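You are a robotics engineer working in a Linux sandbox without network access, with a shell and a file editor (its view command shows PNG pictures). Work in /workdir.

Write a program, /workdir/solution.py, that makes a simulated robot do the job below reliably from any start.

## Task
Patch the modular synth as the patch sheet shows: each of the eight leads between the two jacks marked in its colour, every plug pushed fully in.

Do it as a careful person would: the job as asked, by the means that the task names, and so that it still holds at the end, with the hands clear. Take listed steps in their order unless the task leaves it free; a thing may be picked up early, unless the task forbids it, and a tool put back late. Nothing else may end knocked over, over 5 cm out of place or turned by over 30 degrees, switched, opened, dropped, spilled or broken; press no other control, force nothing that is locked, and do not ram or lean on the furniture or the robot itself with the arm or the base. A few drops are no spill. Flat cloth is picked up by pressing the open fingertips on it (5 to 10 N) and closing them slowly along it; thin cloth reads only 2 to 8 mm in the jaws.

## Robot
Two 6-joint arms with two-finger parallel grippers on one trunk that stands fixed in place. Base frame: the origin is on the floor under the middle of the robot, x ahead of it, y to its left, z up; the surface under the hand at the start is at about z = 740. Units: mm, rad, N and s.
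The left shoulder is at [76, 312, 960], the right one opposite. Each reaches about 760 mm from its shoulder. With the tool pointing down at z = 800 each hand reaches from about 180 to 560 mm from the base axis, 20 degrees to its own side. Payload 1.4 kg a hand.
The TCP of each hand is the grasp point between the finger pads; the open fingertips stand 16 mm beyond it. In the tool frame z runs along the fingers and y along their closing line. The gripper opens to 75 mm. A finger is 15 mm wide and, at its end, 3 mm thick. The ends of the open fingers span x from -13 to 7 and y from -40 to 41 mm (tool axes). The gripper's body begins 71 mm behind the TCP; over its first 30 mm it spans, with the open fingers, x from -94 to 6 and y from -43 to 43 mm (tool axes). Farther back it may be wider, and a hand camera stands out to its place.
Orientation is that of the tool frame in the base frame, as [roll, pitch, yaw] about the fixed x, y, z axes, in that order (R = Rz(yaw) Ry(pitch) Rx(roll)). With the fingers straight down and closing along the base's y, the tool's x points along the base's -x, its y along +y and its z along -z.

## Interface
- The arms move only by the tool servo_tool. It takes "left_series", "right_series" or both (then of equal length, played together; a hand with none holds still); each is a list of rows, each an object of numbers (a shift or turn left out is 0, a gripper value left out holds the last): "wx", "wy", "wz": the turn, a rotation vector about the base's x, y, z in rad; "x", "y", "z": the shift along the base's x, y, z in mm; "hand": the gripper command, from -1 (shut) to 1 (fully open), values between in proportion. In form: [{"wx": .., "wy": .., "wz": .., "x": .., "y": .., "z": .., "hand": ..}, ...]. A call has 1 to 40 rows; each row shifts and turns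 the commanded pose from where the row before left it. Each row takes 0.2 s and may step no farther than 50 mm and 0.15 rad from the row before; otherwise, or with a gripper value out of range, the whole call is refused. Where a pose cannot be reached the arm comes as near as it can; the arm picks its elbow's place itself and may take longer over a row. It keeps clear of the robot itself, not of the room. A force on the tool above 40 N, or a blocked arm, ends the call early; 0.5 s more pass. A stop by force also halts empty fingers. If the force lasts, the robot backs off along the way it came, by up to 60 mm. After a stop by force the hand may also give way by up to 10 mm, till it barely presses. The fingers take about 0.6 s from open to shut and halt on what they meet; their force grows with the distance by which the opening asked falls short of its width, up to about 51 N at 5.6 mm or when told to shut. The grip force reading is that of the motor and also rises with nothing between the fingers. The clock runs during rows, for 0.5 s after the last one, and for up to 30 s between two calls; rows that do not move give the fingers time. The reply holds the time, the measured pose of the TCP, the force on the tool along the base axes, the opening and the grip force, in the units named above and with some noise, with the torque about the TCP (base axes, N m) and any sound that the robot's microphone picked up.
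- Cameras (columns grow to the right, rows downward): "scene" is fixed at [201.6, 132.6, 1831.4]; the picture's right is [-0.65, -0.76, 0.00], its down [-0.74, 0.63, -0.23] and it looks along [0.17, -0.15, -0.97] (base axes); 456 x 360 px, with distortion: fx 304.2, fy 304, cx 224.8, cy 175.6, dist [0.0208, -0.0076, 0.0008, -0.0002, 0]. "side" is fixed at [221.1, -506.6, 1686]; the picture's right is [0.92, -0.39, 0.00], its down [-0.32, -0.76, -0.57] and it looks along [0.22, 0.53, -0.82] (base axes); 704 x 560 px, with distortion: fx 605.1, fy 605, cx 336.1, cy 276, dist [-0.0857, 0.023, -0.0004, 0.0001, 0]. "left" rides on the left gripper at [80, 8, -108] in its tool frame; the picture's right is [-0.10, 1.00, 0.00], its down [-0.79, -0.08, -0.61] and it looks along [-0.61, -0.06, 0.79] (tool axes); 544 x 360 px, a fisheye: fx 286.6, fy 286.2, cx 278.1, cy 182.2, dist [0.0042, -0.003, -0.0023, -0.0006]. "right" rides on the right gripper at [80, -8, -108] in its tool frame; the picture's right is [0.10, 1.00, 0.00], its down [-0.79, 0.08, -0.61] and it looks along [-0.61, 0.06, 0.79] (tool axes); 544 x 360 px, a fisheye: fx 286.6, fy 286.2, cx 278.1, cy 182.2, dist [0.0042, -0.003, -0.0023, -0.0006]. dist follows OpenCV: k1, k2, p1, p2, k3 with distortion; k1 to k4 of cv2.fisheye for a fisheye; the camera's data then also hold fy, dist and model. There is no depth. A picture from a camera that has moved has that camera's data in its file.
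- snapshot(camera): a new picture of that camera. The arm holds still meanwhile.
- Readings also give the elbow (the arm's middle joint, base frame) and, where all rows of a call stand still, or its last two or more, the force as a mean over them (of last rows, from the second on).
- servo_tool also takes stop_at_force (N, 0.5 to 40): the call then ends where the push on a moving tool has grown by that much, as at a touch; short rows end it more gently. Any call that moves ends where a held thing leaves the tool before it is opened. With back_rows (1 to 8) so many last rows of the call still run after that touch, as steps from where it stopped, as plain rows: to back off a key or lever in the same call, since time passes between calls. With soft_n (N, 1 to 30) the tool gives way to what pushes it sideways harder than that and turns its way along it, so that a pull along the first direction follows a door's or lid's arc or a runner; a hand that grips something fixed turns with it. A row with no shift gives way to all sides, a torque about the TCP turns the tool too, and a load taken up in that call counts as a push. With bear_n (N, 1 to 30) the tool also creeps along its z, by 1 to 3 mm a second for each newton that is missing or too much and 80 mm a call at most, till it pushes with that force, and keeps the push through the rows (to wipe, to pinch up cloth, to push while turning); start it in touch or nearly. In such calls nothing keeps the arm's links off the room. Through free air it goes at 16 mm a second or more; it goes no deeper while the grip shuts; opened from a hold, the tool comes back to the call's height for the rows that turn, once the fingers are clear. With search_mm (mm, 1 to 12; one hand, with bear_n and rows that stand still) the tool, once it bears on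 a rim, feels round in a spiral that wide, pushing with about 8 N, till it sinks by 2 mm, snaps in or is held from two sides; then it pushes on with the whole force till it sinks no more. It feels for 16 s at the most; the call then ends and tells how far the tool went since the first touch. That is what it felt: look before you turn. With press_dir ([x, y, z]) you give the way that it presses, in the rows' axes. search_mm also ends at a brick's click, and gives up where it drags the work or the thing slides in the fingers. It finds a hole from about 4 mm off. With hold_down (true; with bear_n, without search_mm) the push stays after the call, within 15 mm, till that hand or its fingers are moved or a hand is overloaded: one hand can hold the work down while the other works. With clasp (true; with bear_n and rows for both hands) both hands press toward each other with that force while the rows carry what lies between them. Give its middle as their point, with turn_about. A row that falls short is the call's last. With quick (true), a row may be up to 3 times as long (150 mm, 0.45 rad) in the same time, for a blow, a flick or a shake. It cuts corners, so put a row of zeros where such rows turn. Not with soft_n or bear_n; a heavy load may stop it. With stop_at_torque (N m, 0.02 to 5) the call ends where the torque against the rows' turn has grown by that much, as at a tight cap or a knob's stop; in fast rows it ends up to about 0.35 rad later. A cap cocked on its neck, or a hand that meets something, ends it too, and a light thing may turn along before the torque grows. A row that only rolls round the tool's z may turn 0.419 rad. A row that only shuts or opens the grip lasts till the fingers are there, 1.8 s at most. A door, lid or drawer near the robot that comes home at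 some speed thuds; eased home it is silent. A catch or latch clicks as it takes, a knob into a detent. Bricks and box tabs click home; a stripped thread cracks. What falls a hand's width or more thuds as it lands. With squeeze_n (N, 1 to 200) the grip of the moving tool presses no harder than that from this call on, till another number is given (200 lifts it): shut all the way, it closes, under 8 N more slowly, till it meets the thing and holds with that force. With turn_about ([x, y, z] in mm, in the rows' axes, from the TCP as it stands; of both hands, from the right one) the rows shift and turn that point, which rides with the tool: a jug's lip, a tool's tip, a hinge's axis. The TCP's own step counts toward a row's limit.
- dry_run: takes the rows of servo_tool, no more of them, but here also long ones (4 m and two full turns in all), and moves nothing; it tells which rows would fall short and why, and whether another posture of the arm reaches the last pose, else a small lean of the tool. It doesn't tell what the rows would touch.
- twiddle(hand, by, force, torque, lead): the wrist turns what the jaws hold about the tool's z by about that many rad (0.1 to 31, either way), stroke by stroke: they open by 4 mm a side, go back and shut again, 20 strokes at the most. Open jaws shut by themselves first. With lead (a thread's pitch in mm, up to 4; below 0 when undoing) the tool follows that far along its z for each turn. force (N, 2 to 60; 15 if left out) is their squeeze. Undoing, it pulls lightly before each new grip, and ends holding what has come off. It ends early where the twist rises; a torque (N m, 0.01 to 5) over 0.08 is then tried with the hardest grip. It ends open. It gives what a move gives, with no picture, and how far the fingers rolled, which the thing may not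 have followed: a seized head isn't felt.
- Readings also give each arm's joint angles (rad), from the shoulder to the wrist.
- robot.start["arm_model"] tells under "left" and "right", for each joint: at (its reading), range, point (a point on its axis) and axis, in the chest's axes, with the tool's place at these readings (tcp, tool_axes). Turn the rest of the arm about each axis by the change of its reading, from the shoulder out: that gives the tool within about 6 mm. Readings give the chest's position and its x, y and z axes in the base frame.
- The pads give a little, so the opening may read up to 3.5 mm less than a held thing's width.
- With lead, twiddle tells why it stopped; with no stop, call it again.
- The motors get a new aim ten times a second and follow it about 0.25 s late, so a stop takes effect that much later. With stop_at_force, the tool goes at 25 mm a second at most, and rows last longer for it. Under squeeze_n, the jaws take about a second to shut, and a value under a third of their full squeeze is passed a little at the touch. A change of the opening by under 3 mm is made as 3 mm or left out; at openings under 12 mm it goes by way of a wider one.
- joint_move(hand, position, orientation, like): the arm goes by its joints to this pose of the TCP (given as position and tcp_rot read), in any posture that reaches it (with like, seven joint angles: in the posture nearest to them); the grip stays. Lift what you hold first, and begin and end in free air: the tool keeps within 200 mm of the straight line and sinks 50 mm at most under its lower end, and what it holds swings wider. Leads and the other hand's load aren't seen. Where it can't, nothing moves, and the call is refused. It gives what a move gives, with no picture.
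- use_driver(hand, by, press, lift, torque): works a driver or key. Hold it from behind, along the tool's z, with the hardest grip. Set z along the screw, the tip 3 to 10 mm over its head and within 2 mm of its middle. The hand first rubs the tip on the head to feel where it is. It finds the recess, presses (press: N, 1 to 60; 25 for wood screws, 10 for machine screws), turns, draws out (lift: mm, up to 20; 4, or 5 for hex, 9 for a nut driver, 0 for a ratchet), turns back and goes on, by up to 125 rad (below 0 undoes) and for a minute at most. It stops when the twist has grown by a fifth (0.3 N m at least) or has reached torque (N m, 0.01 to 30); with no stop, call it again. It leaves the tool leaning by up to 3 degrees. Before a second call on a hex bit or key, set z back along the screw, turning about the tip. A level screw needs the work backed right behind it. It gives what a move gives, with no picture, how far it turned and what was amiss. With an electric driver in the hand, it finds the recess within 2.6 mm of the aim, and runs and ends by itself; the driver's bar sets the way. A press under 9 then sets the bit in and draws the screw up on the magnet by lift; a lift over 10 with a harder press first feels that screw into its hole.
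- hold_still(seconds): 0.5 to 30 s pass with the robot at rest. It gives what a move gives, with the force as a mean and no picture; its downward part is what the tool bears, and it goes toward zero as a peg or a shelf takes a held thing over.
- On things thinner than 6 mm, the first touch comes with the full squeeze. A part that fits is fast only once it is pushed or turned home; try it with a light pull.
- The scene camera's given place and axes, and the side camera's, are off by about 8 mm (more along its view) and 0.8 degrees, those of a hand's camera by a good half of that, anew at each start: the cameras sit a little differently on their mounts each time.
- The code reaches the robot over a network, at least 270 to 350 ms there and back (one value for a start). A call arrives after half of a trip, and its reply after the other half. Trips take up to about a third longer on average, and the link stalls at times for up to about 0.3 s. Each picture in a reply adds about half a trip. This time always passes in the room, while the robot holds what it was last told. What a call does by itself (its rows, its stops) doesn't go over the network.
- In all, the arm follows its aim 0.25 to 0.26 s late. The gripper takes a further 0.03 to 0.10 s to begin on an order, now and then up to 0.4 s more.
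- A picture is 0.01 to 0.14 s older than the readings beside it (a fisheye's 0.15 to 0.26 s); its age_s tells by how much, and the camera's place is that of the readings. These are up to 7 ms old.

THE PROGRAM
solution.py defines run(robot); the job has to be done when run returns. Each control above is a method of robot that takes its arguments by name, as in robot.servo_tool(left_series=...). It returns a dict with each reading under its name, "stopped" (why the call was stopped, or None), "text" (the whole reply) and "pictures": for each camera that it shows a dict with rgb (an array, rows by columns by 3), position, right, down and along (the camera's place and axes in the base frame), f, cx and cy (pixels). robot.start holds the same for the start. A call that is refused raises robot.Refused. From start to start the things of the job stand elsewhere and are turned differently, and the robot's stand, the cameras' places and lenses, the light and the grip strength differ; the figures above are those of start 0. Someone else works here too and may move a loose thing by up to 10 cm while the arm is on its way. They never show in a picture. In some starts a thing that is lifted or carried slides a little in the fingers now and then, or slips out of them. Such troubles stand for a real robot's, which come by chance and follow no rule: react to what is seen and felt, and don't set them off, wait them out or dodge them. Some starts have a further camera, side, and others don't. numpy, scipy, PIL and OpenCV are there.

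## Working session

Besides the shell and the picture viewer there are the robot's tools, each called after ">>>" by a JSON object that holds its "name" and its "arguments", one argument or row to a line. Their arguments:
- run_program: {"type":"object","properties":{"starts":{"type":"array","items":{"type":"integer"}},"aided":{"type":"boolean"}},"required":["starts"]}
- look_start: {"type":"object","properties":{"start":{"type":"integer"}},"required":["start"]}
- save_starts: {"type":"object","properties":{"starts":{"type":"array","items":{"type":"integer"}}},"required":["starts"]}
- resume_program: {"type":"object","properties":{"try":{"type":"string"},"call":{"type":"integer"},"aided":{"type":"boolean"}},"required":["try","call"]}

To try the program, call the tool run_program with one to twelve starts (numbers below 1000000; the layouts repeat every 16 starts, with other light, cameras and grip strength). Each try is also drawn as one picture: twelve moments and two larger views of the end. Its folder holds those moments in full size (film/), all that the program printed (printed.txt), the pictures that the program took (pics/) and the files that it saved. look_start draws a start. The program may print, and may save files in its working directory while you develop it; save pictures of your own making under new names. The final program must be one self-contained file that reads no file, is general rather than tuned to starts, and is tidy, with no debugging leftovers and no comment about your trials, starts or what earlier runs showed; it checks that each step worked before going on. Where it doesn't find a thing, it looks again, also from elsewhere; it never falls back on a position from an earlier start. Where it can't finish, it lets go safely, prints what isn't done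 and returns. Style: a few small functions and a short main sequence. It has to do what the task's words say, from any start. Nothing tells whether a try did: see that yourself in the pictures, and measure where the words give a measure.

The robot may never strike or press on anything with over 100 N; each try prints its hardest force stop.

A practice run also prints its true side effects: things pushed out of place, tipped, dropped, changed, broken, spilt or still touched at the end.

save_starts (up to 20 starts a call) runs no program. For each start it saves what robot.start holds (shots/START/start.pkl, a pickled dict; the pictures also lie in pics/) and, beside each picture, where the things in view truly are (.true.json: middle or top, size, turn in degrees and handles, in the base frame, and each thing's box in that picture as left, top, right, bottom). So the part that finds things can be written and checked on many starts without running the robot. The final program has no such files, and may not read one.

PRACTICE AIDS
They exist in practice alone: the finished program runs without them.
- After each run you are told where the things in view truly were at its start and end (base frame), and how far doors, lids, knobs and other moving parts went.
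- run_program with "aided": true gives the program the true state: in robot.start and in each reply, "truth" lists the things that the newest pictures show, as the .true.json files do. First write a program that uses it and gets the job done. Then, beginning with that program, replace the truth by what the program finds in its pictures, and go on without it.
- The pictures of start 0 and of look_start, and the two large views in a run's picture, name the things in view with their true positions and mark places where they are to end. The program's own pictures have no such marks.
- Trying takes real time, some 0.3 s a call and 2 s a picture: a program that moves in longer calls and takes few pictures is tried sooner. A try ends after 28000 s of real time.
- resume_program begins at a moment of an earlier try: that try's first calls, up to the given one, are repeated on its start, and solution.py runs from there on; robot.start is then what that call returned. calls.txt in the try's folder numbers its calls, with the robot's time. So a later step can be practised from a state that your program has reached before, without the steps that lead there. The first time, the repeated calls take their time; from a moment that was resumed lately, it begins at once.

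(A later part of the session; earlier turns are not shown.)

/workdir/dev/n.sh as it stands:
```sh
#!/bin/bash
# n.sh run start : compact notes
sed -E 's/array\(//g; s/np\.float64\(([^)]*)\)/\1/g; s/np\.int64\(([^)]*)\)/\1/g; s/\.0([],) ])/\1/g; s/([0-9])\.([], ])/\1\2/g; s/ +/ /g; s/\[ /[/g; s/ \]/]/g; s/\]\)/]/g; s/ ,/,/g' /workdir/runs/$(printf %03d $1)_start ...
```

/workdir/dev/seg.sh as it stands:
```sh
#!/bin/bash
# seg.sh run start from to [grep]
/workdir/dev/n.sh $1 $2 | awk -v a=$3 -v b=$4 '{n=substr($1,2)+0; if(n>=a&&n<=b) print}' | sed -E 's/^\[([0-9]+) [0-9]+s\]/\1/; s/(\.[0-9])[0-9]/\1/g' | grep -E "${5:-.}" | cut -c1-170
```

```bash
cd /workdir/dev; ./seg.sh 32 30 0 500 "take|opening|plan|side|SETBACK|upright|push|after|foot|heard|DONE|STOP|lay" | sed -E 's/push True //; s/cmd \[[^]]* ([^ ]+)\]/c\1/; s/felt//; s/\[\(\[[0-9]+, -?[0-9]+, ([0-9]+)\], ([0-9]+|None)\)/z\1 t\2/; s/, \(\[[0-9]+, -?[0-9]+, ([0-9]+)\], ([0-9]+|None)\)/ z\1 t\2/' | cut -c1-90 | paste -sd'|' | fold -w 4000
```

```text
3 plan (0, 3) right az 36.1 lean 54.5 cost 2.2 eye 28.4|16 side -0.0 0.3 1 2.4 -6 0.3 z833 t1 z803 t0]|16 plan (0, 3) right az 36.1 lean 52.5 cost 0.6 eye 33.6|27 [-1.0 -1.1 -0.4] c-4.5  [-0.1 0.1 6.3] 0 z816 t4 z803 t0]|29 [0.0 0.1 -3.3] c-9  [2.8 3.6 4] 0 z813 t3 z803 t0]|31 [1.3 0.3 -7.6] c-13.5  [4.6 1.9 8.7] 0 z809 t1 z803 t0]|35 upright 20.0|43 [0.2 -0.0 -8.3] c-4.5  [1 1.5 9.2] 0 z809 t1 z803 t0]|45 [0.2 -0.0 -9.1] c-9  [1.2 0.4 12.7] 0 z808 t1 z803 t0]|47 [0.1 0.1 -10.1] c-13.5  [1.1 0 16.5] 0 z807 t1 z803 t0]|48 heard snap|49 after [-2.9 -3.0 -17.7] [-1 -1.5 23.2]|53 foot (0, 3) 139 0.501717796923832|59 [-0.3 -0.5 -9.2] c-4.5  [-0.6 -1.7 3] 0 z803 t1 z803 t0]|61 [-0.3 -0.6 -9.3] c-9  [2.2 1.9 9.5] 0 z803 t1 z803 t0]|63 [-0.3 -0.4 -9.3] c-13.5  [0.7 1.4 14.5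] 0 z803 t1 z803 t0]|65 [-1.4 -1.1 -9.3] c-18  [-1.2 -0.8 17.9] 1 z803 t1 z803 t0]|67 [-1.4 -1.0 -9.3] c-22.5  [1.4 0.4 23] 2 z803 t2 z803 t0]|69 [-0.0 -0.2 -9.6] c-27  [0.4 0.9 25.4] 3 z803 t2 z803 t0]|71 [-0.5 -0.5 -9.8] c-31.5  [1.7 1.1 26.2] 4 z803 t0 z803 t0]|73 [-2.0 -1.3 -10] c-36  [3.7 1.7 27] 5 z803 t0 z803 t0]|75 [-1.5 -0.9 -10.1] c-40.5  [1.9 1.9 33.3] 6 z803 t2 z803 t0]|80 DONE green (0, 3) False|83 take blue left (1, 8) [223 305]|94 opening 8.6 tip [17.5 0 28.1] slant 56.7 cost 4.3 way [0.1 0.0 -0.9] short 7.4 16 twist|98 plan (1, 8) left az -18.8 lean 50.7 cost 2.5 eye 30.5|111 side 0.0 0.4 1 1.2 1.5 0.7 z829 t6 z749 t69]|111 plan (1, 8) left az -18.8 lean 52.2 cost 3.2 eye 26.7|122 [-0.3 0.0 -2.4] c-4.5  [2.2 -2.5 3.8] 0 z814 t5 z749 t70]|124 [-0.3 0.2 -6.6] c-9  [-1.1 1.8 7.7] 0 z810 t5 z746 t80]|128 upright 38.0|136 [-0.1 0.0 -7.5] c-4.5  [1.8 -2.8 7.2] 0 z809 t2 z746 t81]|138 [-0.1 0.0 -8.3] c-9  [0 -1.1 10.7] 0 z808 t2 z746 t80]|140 [-0.2 0.0 -9.4] c-13.5  [-2.7 2.4 14.8] 0 z807 t2 z746 t80]|141 heard snap|142 after [-4.5 2.8 -19.1] [2.1 -1 23.7]|146 foot (1, 8) 127 1.0|148 DONE blue (1, 8) True|153 take blue right (0, 5) [-54 -90]|165 opening 8.6 tip [14.0 0 26.9] slant 54.4 cost 4.9 way [0 -0 -1] short 4.2 34 twist 36.|167 plan (0, 5) right az 26.1 lean 52.4 cost 0.7 eye 30.2|180 side 1.9 0.4 1 -6.1 4.5 0.4 z803 t0 z831 t18]|180 plan (0, 5) right az 26.1 lean 52.9 cost 1.8 eye 30.7|187 [0.1 0.4 -0.3] c-4.5  [0.4 0.8 4.9] 0 z803 t0 z815 t17]|189 [1.2 0.4 -1.9] c-9  [0.8 1.2 6.2] 0 z803 t0 z813 t17]|191 [1.8 0.4 -2.5] c-13.5  [0.6 -0.4 15.2] 0 z803 t0 z813 t17]|204 [1.6 0.0 -1.3] c-4.5  [0.3 1.8 3.2] 0 z803 t0 z814 t17]|206 [1.4 0.5 -1.9] c-9  [-0.6 0 10.8] 0 z803 t0 z813 t17]|221 [0.9 -0.1 -0.6] c-4.5  [0.5 -0.7 3.1] 0 z803 t0 z815 t17]|223 [1.3 0.0 -0.8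] c-9  [1.3 0.6 8.7] 0 z803 t0 z815 t17]|225 [1.2 0.3 -2.4] c-13.5  [3.3 1.5 11.7] 0 z803 t0 z813 t17]|230 plan (0, 5) right az 26.1 lean 52.9 cost 1.8 eye 30.7|243 side 0.2 0.4 1 -0.5 6 0.1 z803 t0 z832 t17]|244 plan (0, 5) right az 26.1 lean 52.9 cost 1.8 eye 30.7|257 side 0.1 0.4 1 -1.2 6 0.2 z803 t0 z831 t18]|257 plan (0, 5) right az 26.1 lean 54.9 cost 5.3 eye 25.8|266 [-0.4 -0.6 -0.3] c-4.5  [2 1 4.3] 0 z803 t0 z815 t16]|268 [0.0 -0.6 -0.8] c-9  [1.7 -0.2 7.3] 0 z803 t0 z815 t16]|270 [1.2 -0.1 -2.6] c-13.5  [5.7 4.7 7.2] 0 z803 t0 z813 t15]|272 [2.6 0 -3.8] c-18  [4.3 2.9 10] 0 z803 t0 z812 t12]|274 push False [1.5 0.2 -3.0] c-22.5  [6.2 3 12.3] 0 z803 t0 z811 t8]|276 push False [2.6 -0.5 -2.2] c-22.5  [1.8 0.3 11] 1 z803 t0 z811 t8]|291 [-2.6 4.2 -0.3] c-4.5  [-4.9 -2.5 9] 0 z803 t0 z815 t6]|304 [2 -1.2 1.0] c-4.5  [1.1 0.5 4.6] 0 z803 t0 z816 t6]|306 [1.7 -1.3 0.5] c-9  [3.8 2.2 4.9] 0 z803 t0 z816 t6]|308 [2.2 -1.6 -0.3] c-13.5  [2 1.2 11.6] 0 z803 t0 z815 t6]|323 [2.4 1.3 -0.3] c-4.5  [1.7 1.8 2.3] 0 z803 t0 z815 t6]|325 [1.6 1.3 -0.2] c-9  [-0.1 -0.4 9] 0 z803 t0 z815 t6]|340 [-0.0 -0.6 1.3] c-4.5  [-2.3 -1.7 6.8] 0 z803 t0 z817 t6]|342 [-0.4 -0.7 1.3] c-9  [-1.8 -0.9 12.2] 0 z803 t0 z817 t6]|347 SETBACK next_step ['blue'] the hole was not found|348 lay [441.9 -247.1 744.5] -63.3 0 5.1|361 take blue right (0, 5) [-62 -83]|372 opening 8.6 tip [14.1 0 27.2] slant 54.1 cost 1.0 way [0 -0 -
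1] short 3.3 16 twist -3.|374 plan (0, 5) right az 26.1 lean 52.1 cost 0.5 eye 31.2|387 side 3.6 0.4 1 -7.8 18 0.3 z803 t0 z827 t16]|387 SETBACK next_step ['blue'] the plug cannot be brought to the jack as it is held|388 lay [461.5 -243.2 744.5] -63.3 0 5.2|404 take blue right (0, 5) [-47 -83]|416 opening 9 tip [13.6 0 26.8] slant 54.1 cost 1.1 way [0 -0 -1] short 4.5 16 twist -2.4|418 plan (0, 5) right az 29.3 lean 52.1 cost 0.7 eye 30.6|431 side 4.4 0.3 1 -3.6 6 0.4 z803 t0 z827 t11]|431 plan (0, 5) right az 29.3 lean 54.1 cost 1.8 eye 29.9|438 [0.4 -0.0 -1.4] c-4.5  [0.5 -0.4 3.1] 0 z803 t0 z814 t9]|440 [0.1 -0.3 -3.1] c-9  [-0.1 -0.6 10.5] 0 z803 t0 z812 t9]|442 [1.5 -0.3 -6.6] c-13.5  [4.5 3 7.6] 0 z803 t0 z809 t3]|446 upright 20.0|454 [0.7 0.4 -7.6] c-4.5  [2.5 1.5 7.3] 0 z803 t0 z809 t1]|456 [0.6 0.3 -8.0] c-9  [-0.5 0.2 9.8] 0 z803 t0 z808 t2]|458 [0.6 0.3 -9.0] c-13.5  [-1.1 -0.8 12.8] 0 z803 t0 z807 t1]|459 heard snap|460 after [-2.5 -1.6 -15.7] [-0.4 -0.6 20.7]|464 foot (0, 5) 188 1.0|466 DONE blue (0, 5) True
```

```bash
cd /workdir; ls; wc -l src/*.py; cat dev/fin.py; cat dev/mk.sh
```

```text
dev
pics
runs
shots
solution.py
src
src_ctx10
src_ctx4
src_ctx5
src_ctx6
src_ctx7
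src_ctx8
src_ctx9
start0
v
  121 src/a_geom.py
  100 src/b_view.py
  177 src/c_panel.py
  175 src/d_plugs.py
  308 src/e_arm.py
  209 src/f_survey.py
  322 src/g_take.py
  275 src/h_plug_in.py
  116 src/y_main.py
 1803 total
# builds the final, tidy solution.py
import glob,re,ast,sys
src=''.join(open(f).read() for f in sorted(glob.glob('/workdir/src/[a-z]_*.py')))
out=[]
for l in src.splitlines():
    if re.match(r'\s+(say|rec)\(',l) or l.endswith('# DEV'): continue
    out.append(l.replace('  # FINAL',''))
s='\n'.join(out)+'\n'
s=re.sub(r'\n+(# -{20,} .*)\n+(?=[A-Z])',r'\n\n\n\1\n\n',s)
s=re.sub(r'\n+(# -{20,} .*)\n+(?=def |class )',r'\n\n\n\1\n\n',s)
s=re.sub(r'\n{4,}','\n\n\n',s)
ast.parse(s); open(sys.argv[1] if len(sys.argv)>1 else '/workdir/solution.py','w').write(s)
for i,l in enumerate(s.splitlines(),1):
    if len(l)>120: print('long',i,len(l),l.strip()[:60])
print(len(s.splitlines()),'lines')
#!/bin/bash
# mk.sh [experiment.py] : builds solution.py with the development hooks
cd /workdir; cat src/[a-z]_*.py $1 dev/hook.py | grep -v '# FINAL' > solution.py; python -m pyflakes solution.py 2>/dev/null | head; python -c "import ast;ast.parse(open('solution.py').read())"
```

```bash
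cd /workdir; cat src/h_plug_in.py src/y_main.py
```

```text
# ---------------------------------------------------------------- plugging in

FLEX = 2.4  # what the wrist gives under one more nudge, unknown to the readings
PECKS = (((0.5, 0), (2, 0), (-1, 0)), ((0.5, 0), (0.5, 1.2), (0.5, -1.2), (2.2, 0), (-1.2, 0)))


def plan_insertion(bench, arm, jack, tip, slant):
    """The cost and the tool axes of the best way to hold a plug over a jack, or None.

    The plug is tilted where the camera would otherwise be too low to see the panel well."""
    hole = bench.jack(jack)
    square = np.arctan2(bench.synth[1][1, 0], bench.synth[1][0, 0])
    azimuth, tilt = grid(square + np.radians(np.arange(-65, 66, 5)), np.radians(np.arange(-4, 13, 2)))
    R = leaning(azimuth, slant - tilt)
    _, margin, gap = bench.clearance(arm, hole - 11 * UP - R @ tip, R, 9)
    margin = np.minimum(margin, inverse(arm.hand, hole + 30 * UP - R @ tip, R)[1])
    outward = np.abs(jack_place(jack)[1] + 100 * np.sin(azimuth - square))
    eye = R[:, 2] @ (arm.mount[0] - tip)
    cost = (np.abs(azimuth - square) + 1.5 * np.abs(azimuth - arm.radial(hole)) + 130 * tilt ** 2
            + (np.maximum(32 - eye, 0) / 6) ** 2 + np.maximum(2.5 - gap, 0) / 2
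            + 6 * np.maximum(0.25 - margin, 0) + np.maximum(outward - 125, 0) / 20)
    cost[(margin < 0.04) | (gap < -4) | (outward > 190) | (eye < 17)] = np.inf
    return (cost.min(), R[cost.argmin()]) if np.isfinite(cost.min()) else None


def tip_at(slant, reach):
    return GRIP_POINT + reach * np.array([np.sin(slant), 0, np.cos(slant)])


def reachable_jacks(bench, colour):
    """For each arm that reaches an open jack of a lead, the cost of each such jack; the back row comes first."""
    reachable = {}
    for arm in bench.arms.values():
        for jack in bench.open_jacks(colour):
            plan = plan_insertion(bench, arm, jack, tip_at(0.92, TIP_REACH), 0.92)
            if plan:
                reachable.setdefault(arm, {})[jack] = plan[0] - 2 * (jack[0] == (colour != 'black'))
    return reachable


def holding_axes(bench, arm, jack):
    plan = plan_insertion(bench, arm, jack, arm.tip, arm.slant())
    if not plan:
        raise Setback('the plug cannot be brought to the jack as it is held')
    R = plan[1]
    say('plan', jack, arm.hand, 'az', np.degrees(np.arctan2(R[1, 2], R[0, 2])), 'lean', np.degrees(np.arccos(-R[2, 2])), 'cost', plan[0], 'eye', R[2] @ (arm.mount[0] - arm.tip))
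    return R


def watch_lowering(bench, arm, hole, R, swing, rise):
    """Lowers the held plug toward a jack; gives the views of its own camera and those from the side."""
    other = bench.arms[OTHER[arm.hand]]
    way = [arm.solve(hole + height * UP + aside * R[:, 1] - R @ arm.tip, R)
           for height, aside in ((42, 6), (29, -6), (16, 0))]
    balls, radii = arm.outline(np.array([arm.joints(), way[0], way[-1]]))
    offset = 220 * (np.sin(rise) * UP - np.cos(rise) * heading(np.arctan2(R[1, 2], R[0, 2]) + swing * SIDE[arm.hand]))
    beside = balls.reshape(-1, 3), np.tile(radii, 3)
    goal = viewpoint(bench, other, around(hole + 26 * UP, 12, 12, 20), offset, beside)
    other.follow([raised(other, other.joints(), 900), raised(other, goal, 900), goal], opening=SLIT, still=2)
    own, side = [], [bench.look(other)]
    for goal in way:
        carry(arm, [goal] * 2, 15)
        own.append(bench.look(arm))
        side.append(bench.look(other, 3 if side[-1].met else 7))
    park(other)
    return own, side


def measure_grip(bench, arm, jack, R, round_):
    """Finds with both cameras how the plug sits in the fingers; tells whether they showed it clearly."""
    hole = bench.jack(jack)
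    carry(arm, [arm.solve(hole + 52 * UP - 45 * unit(R[:, 2] * [1, 1, 0]) - R @ arm.tip, R)], 20)
    own, side = watch_lowering(bench, arm, hole, R, *((1.3, 0.42), (1.05, 0.6), (1.5, 0.65))[round_])
    say('held', [v.met for v in own], [v.met for v in side], norm(side[-1].t - hole))
    rec('grip', tip0=arm.tip, axis0=arm.axis, hole=hole, colour=arm.colour, hand=arm.hand)
    if not own[-1].met or not side[-1].met:
        return False
    poses = [arm.tool_of(view) for view in own]
    fits = [(contrast, *held_plug(side, poses, tip, arm.axis, unit(tip - arm.mount[0]), arm.doubt))
            for tip, contrast in held_tips(own, arm.mount, arm.tip, arm.axis)]
    contrast, tip, axis, clarity = max(fits, key=lambda fit: fit[0] + fit[3], default=(0, None, None, 0))
    if clarity: say('side', (tip - arm.tip) @ arm.axis, contrast, len(fits), (tip - arm.tip) @ np.cross(arm.axis, [0, 1, 0]), np.degrees(np.arctan2(axis[0], axis[2]) - arm.slant()), clarity, truth(arm.colour))  # DEV
    if clarity < (0.25, 0.2, 0.12)[round_]:
        return False
    arm.tip, arm.axis = tip, axis
    return True


def hover(bench, arm, aim, R):
    """Brings the held tip to just above a point."""
    for height in (5, 2.5, 2, 2):
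        arm.move(aim + height * UP - R @ arm.tip, R, step=6, still=1)
        if not bench.look(arm, 4).met and not bench.look(arm).met:
            raise Setback('the panel is not to be seen')
        miss = arm.tip_place() - aim
        say('hover', miss)
        if height < 5 and norm(miss[:2]) < 0.9 and 0.5 < miss[2] < 3.5:
            return


def easing(arm, rock):
    """A small turn about the held tip toward the plug's standing upright, but for that rock forth or back."""
    (p, R), tip = arm.pose(), arm.tip_place()
    w = np.cross(R @ arm.axis, -UP) + rock * R[:, 1]
    w = unit(w) * min(norm(w), 0.06)
    return w * (inverse(arm.hand, tip + turn(w) @ (p - tip), turn(w) @ R)[1] > 0.02)


def press(bench, arm, hole, most, deepest):
    """Pushes the held plug down, harder each time, till it snaps in or that force or depth is reached.

    A pin that leans wedges in the jack, so the plug is set upright, twirled a little, and rocked where it stalls.
    A snap can come just short of home, so one more push follows it. Gives the tip's depth (0 if it has slid off the
    jack), and how far it has sunk since the first push."""
    most = min(most, 4300 / abs(jacobian(arm.hand, arm.joints(), hole)[2, 3]))
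    depth, first, sunk, flex, felt, stalls = hole[2] - arm.tip_place()[2], None, 0, 0, np.zeros(3), 0
    for twirl in np.outer([-0.08, 0.08] * 8, UP):
        inside, force = depth > 2.6, max(felt[2], -0.65 * arm.force[2])
        more, stalls = force < (most if inside else 9), stalls + (inside and sunk < 0.5 and force > 11)
        if arm.snapped or depth > deepest or not (more or (inside and stalls <= 5)):
            break
        spin = inside * (twirl + easing(arm, 0.06 * np.sin(stalls * np.pi / 2)))
        if not tried(arm.nudge, -sunk * UP, 0.3 * felt * [1, 1, 0] - 4.5 * more * UP, spin) or arm.snapped:
            break
        met = bench.look(arm, 4).met
        flex, miss = 0 if met else flex + FLEX * more, arm.tip_place() - hole
        say('push', met > 0, miss + flex * UP, 'cmd', arm.force, 'felt', arm.read('force'), stalls, truth(arm.colour))
        if met and norm(miss[:2]) > 5:
            depth = 0
            break
        depth, sunk = -miss[2] - flex, max(-miss[2] - depth, 0) * (met > 0)
        first, felt = first or depth, arm.read('force') * (1 if depth > 2.6 else UP)
    if arm.snapped and arm.command is not None:
        tried(arm.nudge, -UP, -5 * UP, -twirl)
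        say('after', arm.tip_place() - hole, arm.read('force'))
    tried(arm.relax)
    return depth, depth - (first or depth)


def sweep(bench, arm, hole, R):
    """Circles a jack with the held pin, to push away a cord that lies on its nut."""
    hover(bench, arm, hole, R)
    angles = np.arange(1, 13) * np.pi / 4
    tips = hole + np.minimum(4 * angles, 11)[:, None] * heading(angles) - np.minimum(angles / 2, 1)[:, None] * UP
    arm.follow([arm.solve(tip - R @ arm.tip, R) for tip in (*tips, tips[-1] + 12 * UP)], step=5)
    arm.move(hole + 10 * UP - R @ arm.tip, R, step=6)


def find_hole(bench, arm, hole, R, pecks):
    """Sets the tip on the jack and pushes; where it doesn't sink in, tries a little to one side. Gives the depth."""
    for ahead, aside in pecks:
        aim = hole + ahead * unit(R[:, 2] * [1, 1, 0]) + aside * R[:, 1]
        hover(bench, arm, aim, R)
        arm.nudge((aim - arm.tip_place()) * [0.7, 0.7, 1])
        depth, sunk = press(bench, arm, hole, 14, 6.5)
        if (depth > 5 and sunk > 1) or arm.snapped:
            return depth
        arm.shift((depth + 5) * UP, step=4)
        if depth > 3.1:
            break
    return 0


def set_in_jack(bench, arm, jack):
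    """Puts the pin of the held plug so far into a jack that the plug stands there by itself; gives the depth."""
    arm.snapped, pecks = False, list(PECKS)
    carry(arm, [raised(arm, arm.joints(), 850)], 20)
    for round_ in range(3):
        if pecks and measure_grip(bench, arm, jack, holding_axes(bench, arm, jack), round_):
            R = holding_axes(bench, arm, jack)
            if jack in bench.blocked:
                sweep(bench, arm, bench.jack(jack), R)
            depth = find_hole(bench, arm, bench.jack(jack), R, pecks.pop(0))
            if depth or arm.snapped:
                return depth
        arm.shift(25 * UP, step=10)
    raise Setback('the hole was not found')


def upright_hold(bench, arm, jack):
    """The most upright hold on a plug in a jack, where the wrist is strongest: cost, tool axes and slant."""
    for slant in np.radians([20, 26, 32, 38, 44, 50]):
        plan = plan_insertion(bench, arm, jack, tip_at(slant, TIP_REACH + 1.5) + [3, 0, -2], slant)
        if plan:
            return plan[0] + 10 * slant, plan[1], slant
    return np.inf, None, None


def regrip(bench, arm, goal, R):
    p, now = arm.pose()
    way = turn(np.outer([0.25, 0.5, 0.75, 1], rotvec(R @ now.T))) @ now
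    arm.follow([arm.solve(*pose) for pose in zip(np.linspace(p, goal + 3 * UP, 5)[1:], way)], step=8, still=1)
    for _ in range(4):
        bench.look(arm)
        say('regrip', arm.pose()[0] - goal)
        if norm(arm.pose()[0] - goal) < 2:
            break
        arm.move(goal, R, step=4, still=1)
    arm.grip(0)


def foot_shown(bench, view, jack, height):
    """How plainly a view shows the body of a jack's plug at that height over the nut, from 0 to 1."""
    colour = next(colour for colour, pair in bench.patch.items() if jack in pair)
    foot = bench.jack(jack) + height * UP + 4.5 * unit((view.t - bench.jack(jack)) * [1, 1, 0])
    say('foot', jack, view.met, sample(colour_strength(view, colour), view.project(foot)))
    return sample(colour_strength(view, colour), view.project(foot)) if view.met else 0


def comes_out(bench, arm):
    """Lifts the held plug a little, and tells whether it followed."""
    height = arm.tip_place()[2]
    arm.shift(20 * UP, step=4)
    return bench.look(arm).met and arm.tip_place()[2] > height + 12


def sits_home(bench, arm, jack):
    return foot_shown(bench, bench.look(arm), jack, 1.2) > 0.6


def press_home(bench, arm, jack, depth):
    """With the open fingers beside a plug that is partly in: takes it anew and presses till it is home.

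    That is when it sits on the nut and has snapped or, as a snap may go unheard, has borne the hardest push. A plug
    that has snapped but isn't seen on the nut is pressed once more; one that won't go in is drawn out again."""
    hole = bench.jack(jack)
    _, R, slant = upright_hold(bench, arm, jack)
    if R is None:
        raise Setback('the plug cannot be pressed from here')
    say('upright', np.degrees(slant))
    arm.axis, arm.tip = -UP @ R, tip_at(slant, TIP_REACH + 1.5) + [3, 0, -2]
    for most in (26, 30, 30):
        snapped_before, arm.snapped = arm.snapped, False
        arm.grip(20)
        regrip(bench, arm, hole - min(depth, 9) * UP - R @ arm.tip, R)
        if arm.read('opening') < 6.5:
            if snapped_before:
                return
            bench.plugged.discard(jack)
            raise Setback('the plug does not stand in its jack')
        depth = press(bench, arm, hole, most, 18)[0]
        if snapped_before or ((arm.snapped or most > 26) and sits_home(bench, arm, jack)):
            return
        if not arm.snapped and (most > 26 or depth == 0):
            break
    bench.blocked.add(jack)
    if comes_out(bench, arm):
        bench.plugged.discard(jack)
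    raise Setback('the plug did not snap in')


def seat(bench, arm, jack, depth):
    """Presses a plug home that stands in its jack, and draws the hand back."""
    if not (arm.snapped and sits_home(bench, arm, jack)):
        arm.grip(20)
        press_home(bench, arm, jack, depth)
    bench.seated.add(jack)
    arm.grip(NARROW)
    arm.shift(-45 * arm.pose()[1][:, 2], step=12)


def return_to(bench, jack):
    """Brings open fingers back to a plug that stands in its jack; gives the arm."""
    arm = min(bench.arms.values(), key=lambda arm: upright_hold(bench, arm, jack)[0])
    _, R, slant = upright_hold(bench, arm, jack)
    if R is None:
        raise Setback('the jack is out of reach')
    arm.snapped, goal = False, bench.jack(jack) - R @ tip_at(slant, TIP_REACH)
    travel(bench, arm, arm.solve(goal - 60 * R[:, 2], R), opening=20, still=1)
    bench.look(arm)
    arm.move(goal - 25 * R[:, 2], R, step=8, still=1)
    bench.look(arm)
    return arm


# ---------------------------------------------------------------- the job

STEPS, ROUNDS = 14, 3


def best_grasp(bench, plugs, arms, plan):
    """The best choice of arm and plug, given a cost for each arm; None if there is none."""
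    choices = [(grasp.cost + cost - 8 * plug.score + RNG.random(), arm, plug) for arm, cost in arms.items()
               for plug in plugs for grasp in [plan(bench, arm, plug)] if grasp]
    return min(choices, key=lambda choice: choice[0])[1:] if choices else None


def move_lead(bench, colour, plugs, setbacks):
    """Lays a plug that no arm can take for plugging where one can."""
    choice = best_grasp(bench, plugs, dict.fromkeys(bench.arms.values(), 0), loose_grasp)
    if len(bench.open_jacks(colour)) == 2 and (not choice or setbacks % 3 == 2):
        return fetch_by_cord(bench, colour, plugs[0])
    gap, height = norm(bench.off_wall(plugs[0].middle)), plugs[0].middle[2] - TABLE
    if 0 < gap < 18 and height < 25 and (not choice or (gap < 15 and height < 10 and setbacks % 2 == 0)):
        return pull_from_wall(bench, colour, plugs[0])
    if not choice:
        raise Setback('no plug can be reached')
    say('relocate', colour, choice[0].hand)
    take(bench, choice[0], colour, choice[1], loose_grasp)
    lay_down(bench, choice[0], colour)


def plug_one_end(bench, colour, setbacks):
    plugs = find_lead(bench, colour, setbacks % 2 == 0)
    jacks = reachable_jacks(bench, colour)
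    choice = best_grasp(bench, plugs, {arm: min(costs.values()) for arm, costs in jacks.items()}, plugging_grasp)
    if not choice:
        return move_lead(bench, colour, plugs, setbacks)
    arm, plug = choice
    arm.colour = colour  # DEV
    jack = min(jacks[arm], key=jacks[arm].get)
    say('take', colour, arm.hand, jack, (bench.local(plug.middle) - jack_place((bench.filled_jacks(colour) or [jack])[0]) * [0, 1, 0] + [65, 0, 0])[:2].round())
    take(bench, arm, colour, plug, plugging_grasp)
    if len(bench.open_jacks(colour)) == 2:
        swing_over(bench, arm, colour, bench.before_synth(jack_place(jack)[1], 75))
    depth = set_in_jack(bench, arm, jack)
    bench.plugged.add(jack)
    seat(bench, arm, jack, depth)
    say('DONE', colour, jack, arm.snapped)


def put_away(bench, arm, colour):
    """Lays down a held plug; whatever else may hang in the fingers is brought low over the table."""
    if arm.holds_plug():
        arm.shift(30 * UP, step=6)
    if not (arm.holds_plug() and tried(lay_down, bench, arm, colour)) and arm.pose()[0][2] > 840:
        spot = bench.before_synth(np.clip(bench.local(arm.pose()[0])[1], -170, 170), 85)
        arm.follow([raised(arm, arm.joints(), 880), hanging_over(arm, spot, 900), hanging_over(arm, spot, 800)])


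def free_hand(bench, arm, colour):
    """Empties a hand after a setback, and draws it back."""
    at_jack = any(norm(arm.pose()[0] - bench.jack(jack)) < 50 for jack in bench.plugged - bench.seated)
    if arm.width is not None and not at_jack:
        tried(put_away, bench, arm, colour)
    if arm.width is not None or arm.pose()[0][2] < 850:
        tried(let_go, arm)


def next_step(bench, colour, setbacks):
    calibrate_arms(bench)
    for jack in bench.patch[colour]:
        if jack in bench.plugged - bench.seated:
            return seat(bench, return_to(bench, jack), jack, 7)
    plug_one_end(bench, colour, setbacks)


def patch_lead(bench, colour):
    setbacks, bench.misses = 0, []
    for _ in range(STEPS):
        if colour not in unpatched(bench):
            return
        if not tried(next_step, bench, colour, setbacks):
            setbacks += 1
            for arm in bench.arms.values():
                free_hand(bench, arm, colour)
            if setbacks % 2 == 0:
                tried(check_synth, bench)


def check_plugs(bench):
    """Looks at the panel from four places, and notes the plugs that no longer sit on their nuts."""
    views = [look_at(bench, bench.place([-25, y, 0]), 50, np.array([-120, aside, 125]))
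             for y, aside in ((90, 70), (70, -50), (-70, 50), (-90, -70))]
    bench.seated = {jack for jack in bench.seated if any(foot_shown(bench, view, jack, 2) > 0.3 for view in views)}
    for arm in bench.arms.values():
        arm.popped = False


def unpatched(bench):
    return [colour for colour in COLOURS if not bench.seated.issuperset(bench.patch.get(colour, [None]))]


def patch_all(bench):
    """Works from left to right, so that no lead has to pass under another."""
    for _ in range(ROUNDS):
        for colour in sorted(COLOURS, key=lambda colour: bench.patch[colour][1][1]):
            patch_lead(bench, colour)
        if any(arm.popped for arm in bench.arms.values()):
            tried(check_plugs, bench)


def run(robot):
    bench = Bench(robot)
    if all(any(tried(step, bench) for _ in range(2)) for step in (find_synth, read_patch, survey_leads)):
        patch_all(bench)
    for arm in bench.arms.values():
        tried(park, arm)
    print('Not patched: ' + ', '.join(unpatched(bench)) if unpatched(bench) else 'All leads are patched.')
```

```bash
cd /workdir; cp -r src src_ctx12; cat src/e_arm.py
```

```text
# ---------------------------------------------------------------- moving an arm

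STIFFNESS = np.array([280, 280, 350, 11.5, 11.5, 11.5]) * 1000.0
SLIT = 6.0  # an opening that hides little from the camera and cannot pinch a cord


class Setback(Exception):
    """A step didn't work and has to be tried anew."""


def tried(step, *args):
    """Runs a step and tells whether it went through."""
    try:
        step(*args)
    except Setback as setback:
        say('SETBACK', step.__name__, [a for a in args if isinstance(a, str)], setback)
        print(f'Setback: {setback}.')  # FINAL
        return False
    return True


def as_rows(steps):
    return [dict(zip(('x', 'y', 'z', 'wx', 'wy', 'wz'), map(float, step))) for step in steps]


def finger_points(opening):
    """Points on the fingers: ten at each height, five of them on each finger, from the ends up to the heels."""
    z = np.array([16, 10, 4, -3, -11, -20, -29, -37, -43, -47, -50.0])
    back = np.interp(-z, [-16, 0, 20, 29, 37, 44, 50], [-4.5, -20, -40, -50, -61, -76, -95])
    thick = np.interp(-z, [-16, 0, 20, 40, 50], [3, 6, 12, 21, 25])
    return np.array([(x, s * (opening / 2 + y), zi) for zi, b, t in zip(z, back, thick) for s in (1, -1)
                     for x, y in ((7, 0), (7, t), (b / 2, 0.85 * t), (b, 0), (b, 0.7 * t))])


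def hand_points(opening):
    """Points on the fingers, the gripper's body, its motor and the camera."""
    body = grid(np.linspace(8, -95, 7), np.linspace(-45, 45, 5), [-66, -88])
    motor, camera = grid([-16, -55, -95], [-28, 28], [-110, -141]), grid([62, 98], [-26, 26], [-92, -128])
    return np.r_[finger_points(opening), np.c_[body, motor, camera].T]


def carried(p, R, X):
    """Where points given in tool axes are, for each tool pose."""
    return p[..., None, :] + X @ np.swapaxes(R, -1, -2)


class Arm:
    """An arm and its camera. Its poses are the readings, corrected by what the camera last saw of the panel."""

    def __init__(self, robot, hand):
        self.robot, self.hand, self.reading = robot, hand, robot.start
        self.offset, self.usual_offset, self.sights = np.zeros(6), np.zeros(6), []
        self.mount, self.white = nominal_mount(hand), np.zeros(2)
        self.parked = inverse(hand, np.array([260, 460 * SIDE[hand], 977]), DOWN)[0]
        self.command, self.force = None, np.zeros(3)
        self.snapped = self.popped = False
        self.tip = self.axis = self.doubt = self.width = None

    def read(self, name):
        return np.array(self.reading[f'{self.hand}_{name}'])

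    def joints(self):
        R = Rotation.from_euler('xyz', self.read('tcp_rot')).as_matrix()
        return inverse(self.hand, self.read('position'), R)[0] + self.offset

    def pose(self):
        return forward(self.hand, self.joints())[:2]

    def radial(self, point):
        return np.arctan2(point[..., 1] - 300 * SIDE[self.hand], point[..., 0] - 60)

    def slant(self):
        return np.arctan2(self.axis[0], self.axis[2])

    def tip_place(self):
        p, R = self.pose()
        return p + R @ self.tip

    def holds_plug(self):
        return 7 < self.read('opening') < 10

    def outline(self, q):
        """Balls that fill the hand and the forearm: middles and radii."""
        p, R, links = forward(self.hand, q)
        hand = carried(p, R, hand_points(10)[::6])
        forearm = np.linspace(links[..., 1, :], links[..., 2, :], 4, axis=-2)
        return np.concatenate([hand, forearm, links[..., 3:, :]], -2), np.repeat([12, 50], [hand.shape[-2], 5])

    def steps(self, path):
        p, R, _ = forward(self.hand, path)
        return np.c_[np.diff(p, axis=0), rotvec(R[1:] @ R[:-1].transpose(0, 2, 1))]

    def send(self, rows):
        try:
            self.reading = self.robot.servo_tool(**{self.hand + '_series': rows})
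        except self.robot.Refused:
            raise Setback('a move was refused')
        self.snapped |= 'snap' in str(self.reading.get('heard'))
        self.popped |= 'pop' in str(self.reading.get('heard'))
        if self.reading['stopped']:
            self.command = None
            raise Setback('a move was stopped')

    def follow(self, goals, step=35.0, opening=None, still=0):
        """Moves through these joint angles."""
        self.offset = self.offset + (self.usual_offset - self.offset) * min(1, norm(goals[-1] - self.joints()) ** 2)
        path = [self.joints()]
        for goal in goals:
            steps = self.steps(np.linspace(path[-1], goal, 21) - self.offset)
            count = np.ceil(20 * max(norm(steps[:, :3]).max() / step, norm(steps[:, 3:]).max() / 0.13, 0.01))
            path += list(np.linspace(path[-1], goal, int(count) + 1)[1:])
        self.command, self.force = None, np.zeros(3)
        rows = as_rows(self.steps(np.array(path + [path[-1]] * still) - self.offset))
        if opening is not None:
            rows[0]['hand'] = opening / 37.5 - 1
        for i in range(0, len(rows), 40):
            self.send(rows[i:i + 40])

    def solve(self, p, R):
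        q, margin = inverse(self.hand, p, R)
        if margin < 0:
            raise Setback('a pose is out of reach')
        return q

    def move(self, p, R, **options):
        self.follow([self.solve(p, R)], **options)

    def shift(self, by, **options):
        """Moves by this much, or by as large a part of it as is within reach."""
        p, R = self.pose()
        q, margin = inverse(self.hand, p + np.outer([1, 0.75, 0.5, 0.25, 0], by), R)
        self.follow([q[np.argmax(margin > 0)]], **options)

    def grip(self, opening):
        self.width = 0 if opening == 0 else None
        self.send([{'hand': opening / 37.5 - 1}])
        if opening == 0:
            self.width = self.read('opening')

    def nudge(self, shift, push=(0, 0, 0), spin=(0, 0, 0)):
        """Shifts and turns the command at the held tip, and leads the soft joints so that it pushes that much more."""
        J = jacobian(self.hand, self.joints(), self.tip_place())
        if self.command is None:
            self.command = self.joints() - self.offset
        goal = self.command + np.linalg.solve(J, np.r_[shift, spin]) + J[:3].T @ push / STIFFNESS
        steps = self.steps(np.linspace(self.command, goal, 3))
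        self.command, self.force = goal, self.force + push
        self.send(as_rows(steps) + [{'x': 0}])

    def relax(self):
        """Takes back what the nudges have led the joints by."""
        for rows in (5, 2, 1):
            if self.command is not None:
                last, self.command = self.command, self.joints() - self.offset
                self.send(as_rows(self.steps(np.linspace(last, self.command, rows + 1))))
        self.command, self.force = None, np.zeros(3)

    def eye(self, picture, opening):
        """A view in tool axes."""
        view = View(picture, *self.mount)
        view.clear, view.white = gripper_mask(view, opening), self.white
        return view

    def picture(self):
        """A new view, placed by the arm's pose."""
        view = self.eye(self.robot.snapshot(camera=self.hand)['pictures'][self.hand], float(self.read('opening')))
        p, R = self.pose()
        view.t, view.R, view.joints = p + R @ view.t, R @ view.R, self.joints() - self.offset
        return view

    def tool_of(self, view):
        R = view.R @ self.mount[1].T
        return view.t - R @ self.mount[0], R

    def trust(self, view):
        p, R = self.tool_of(view)
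        self.offset = inverse(self.hand, p, R)[0] - view.joints
        if view.met > 120 and self.command is None and all(norm(view.joints - s[0]) > 0.15 for s in self.sights):
            self.sights.append((view.joints, p, R))


# ---------------------------------------------------------------- the bench and the room it leaves

TRUNK_FRONT = 110.0


def box_distance(X, low, high):
    beyond = np.maximum(np.subtract(low, X), X - high)
    return norm(np.maximum(beyond, 0)) + np.minimum(beyond.max(-1), 0)


class Bench:
    """What is known of the synth, the sheet and the leads."""

    def __init__(self, robot):
        self.arms = {hand: Arm(robot, hand) for hand in SIDE}
        self.synth = self.sheet = self.span = self.edge = self.faint = None
        self.patch, self.seen, self.misses = {}, {}, []
        self.plugged, self.seated, self.blocked = set(), set(), set()

    def place(self, X):
        return self.synth[0] + np.asarray(X) @ self.synth[1].T

    def local(self, X):
        return (X - self.synth[0]) @ self.synth[1]

    def jack(self, jack):
        return self.place(jack_place(jack))

    def open_jacks(self, colour):
        return [jack for jack in self.patch[colour] if jack not in self.plugged]

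    def filled_jacks(self, colour):
        return [jack for jack in self.patch[colour] if jack in self.plugged]

    def inset(self, X):
        """How far points lie behind the table's front edge."""
        return X[..., 0] - np.interp(X[..., 1], *self.edge)

    def before_synth(self, y, distance):
        """The point on the table that lies so far before the synth's front wall, at that y of the synth's."""
        return self.place([-65 - distance, y, TABLE - PANEL])

    def off_wall(self, X):
        """The level step from the synth's walls out to a point."""
        Y = self.local(X)
        return self.synth[1][:, :2] @ (Y[:2] - np.clip(Y[:2], [-65, -176], [65, 176]))

    def room(self, X):
        """Distance to the synth with its knobs and plugs, and to the sheet."""
        Y = self.local(X)
        room = np.minimum(box_distance(Y, [-66, -176, -99], [66, 176, 1]),
                          box_distance(Y, [26, -160, 0], [43, 160, 17]))
        near = room < 90
        for jack in self.plugged:
            foot = jack_place(jack)
            room[near] = np.minimum(room[near], box_distance(Y[near], foot, foot + 28 * UP) - 5)
        if self.sheet:
            Y = (X - self.sheet[0]) @ self.sheet[1]
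            room = np.minimum(room, box_distance(Y, [-195, -220, -200], [125, 220, 10]))
        return room

    def clearance(self, arm, p, R, opening, touch=0.0):
        """For tool poses: joint angles, room to the joints' limits, and the hand's distance from everything.

        The fingers may touch the table, and their ends may come nearer to the synth than the rest by touch."""
        q, margin = inverse(arm.hand, p, R)
        points = hand_points(opening)
        X, links = carried(p, R, points), forward(arm.hand, q)[2][..., 1:, :]
        gaps = [self.room(X) + touch * (points[:, 2] > -12), X[..., points[:, 2] < -60, 2] - TABLE,
                X[..., 0] - TRUNK_FRONT, np.minimum(self.room(links), links[..., 2] - TABLE) - 45]
        return q, margin, np.concatenate(gaps, -1).min(-1)

    def look(self, arm, shift=7.0):
        """A view from the arm; where it shows enough of the panel, that corrects the arm's pose."""
        view = arm.picture()
        if shift and register(view, self.synth, shift, 0.02):
            arm.trust(view)
        return view


def raised(arm, q, height):
    """Joint angles that bring the hand's lowest point up to a height, drawing back where the reach ends."""
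    p, R, _ = forward(arm.hand, q)
    rise = max(0, height - carried(p, R, hand_points(20))[:, 2].min())
    back, part = grid(np.arange(0, 150, 10), [1, 0.75, 0.5, 0.25, 0])
    qs, margin = inverse(arm.hand, p + np.outer(part * rise, UP) - np.outer(back, heading(arm.radial(p))), R)
    return qs[np.argmin(back + 2 * rise * (1 - part) + 1e4 * (margin < 0.03))] if margin.max() >= 0.03 else q


def park(arm):
    if norm(arm.joints() - arm.parked) > 0.25:
        arm.follow([raised(arm, arm.joints(), 930), arm.parked])


def travel(bench, arm, goal, **options):
    """Goes up, across and down to the goal, the other arm out of the way."""
    park(bench.arms[OTHER[arm.hand]])
    arm.follow([raised(arm, arm.joints(), 910), raised(arm, goal, 910), goal], **options)


def around(point, x, y, z=0):
    return point + np.stack(grid([-x, 0, x], [-y, 0, y], np.unique([-z, z])), 1)


def viewpoint(bench, arm, targets, offset, beside=None):
    """Joint angles that put the camera at about that offset from the targets, with them and the panel in sight."""
    eye, middle = arm.eye(arm.robot.start['pictures'][arm.hand], SLIT), targets.mean(0)
    free = np.minimum(cv2.distanceTransform(eye.clear.astype(np.uint8), cv2.DIST_L2, 3) / 30, 1)
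    marks = bench.place(np.stack(grid([-55, -28, 20], np.arange(-150, 151, 30), [0]), 1))

    def poses(x):
        R = leaning(arm.radial(middle) + x[..., 3], 0.45 + x[..., 4])
        return middle + offset + norm(offset) * x[..., :3] - R @ arm.mount[0], R

    def score(x):
        p, R = poses(x)
        q, margin, gap = bench.clearance(arm, p, R, 10)
        if beside is not None:
            balls, radii = arm.outline(q)
            gap = np.minimum(gap, (norm(balls[:, :, None] - beside[0]) - radii[:, None] - beside[1]).min((1, 2)))
        seen, panel = (sample(free, eye.project((X - p[:, None]) @ R)) for X in (targets, marks))
        return (6 * seen.mean(1) + 2 * np.minimum((panel > 0.2).mean(1), 0.7) - 8 * norm(x[:, :3]) ** 2
                - 0.2 * x[:, 3] ** 2 - 30 * np.maximum(0.12 - margin, 0)
                - 0.2 * np.maximum(40 - gap, 0) - 0.05 * np.maximum(830 - p[:, 2], 0))

    return arm.solve(*poses(maximise(score, [0.15, 0.15, 0.15, 0.5, 0.4], 8, 200)[0]))
```

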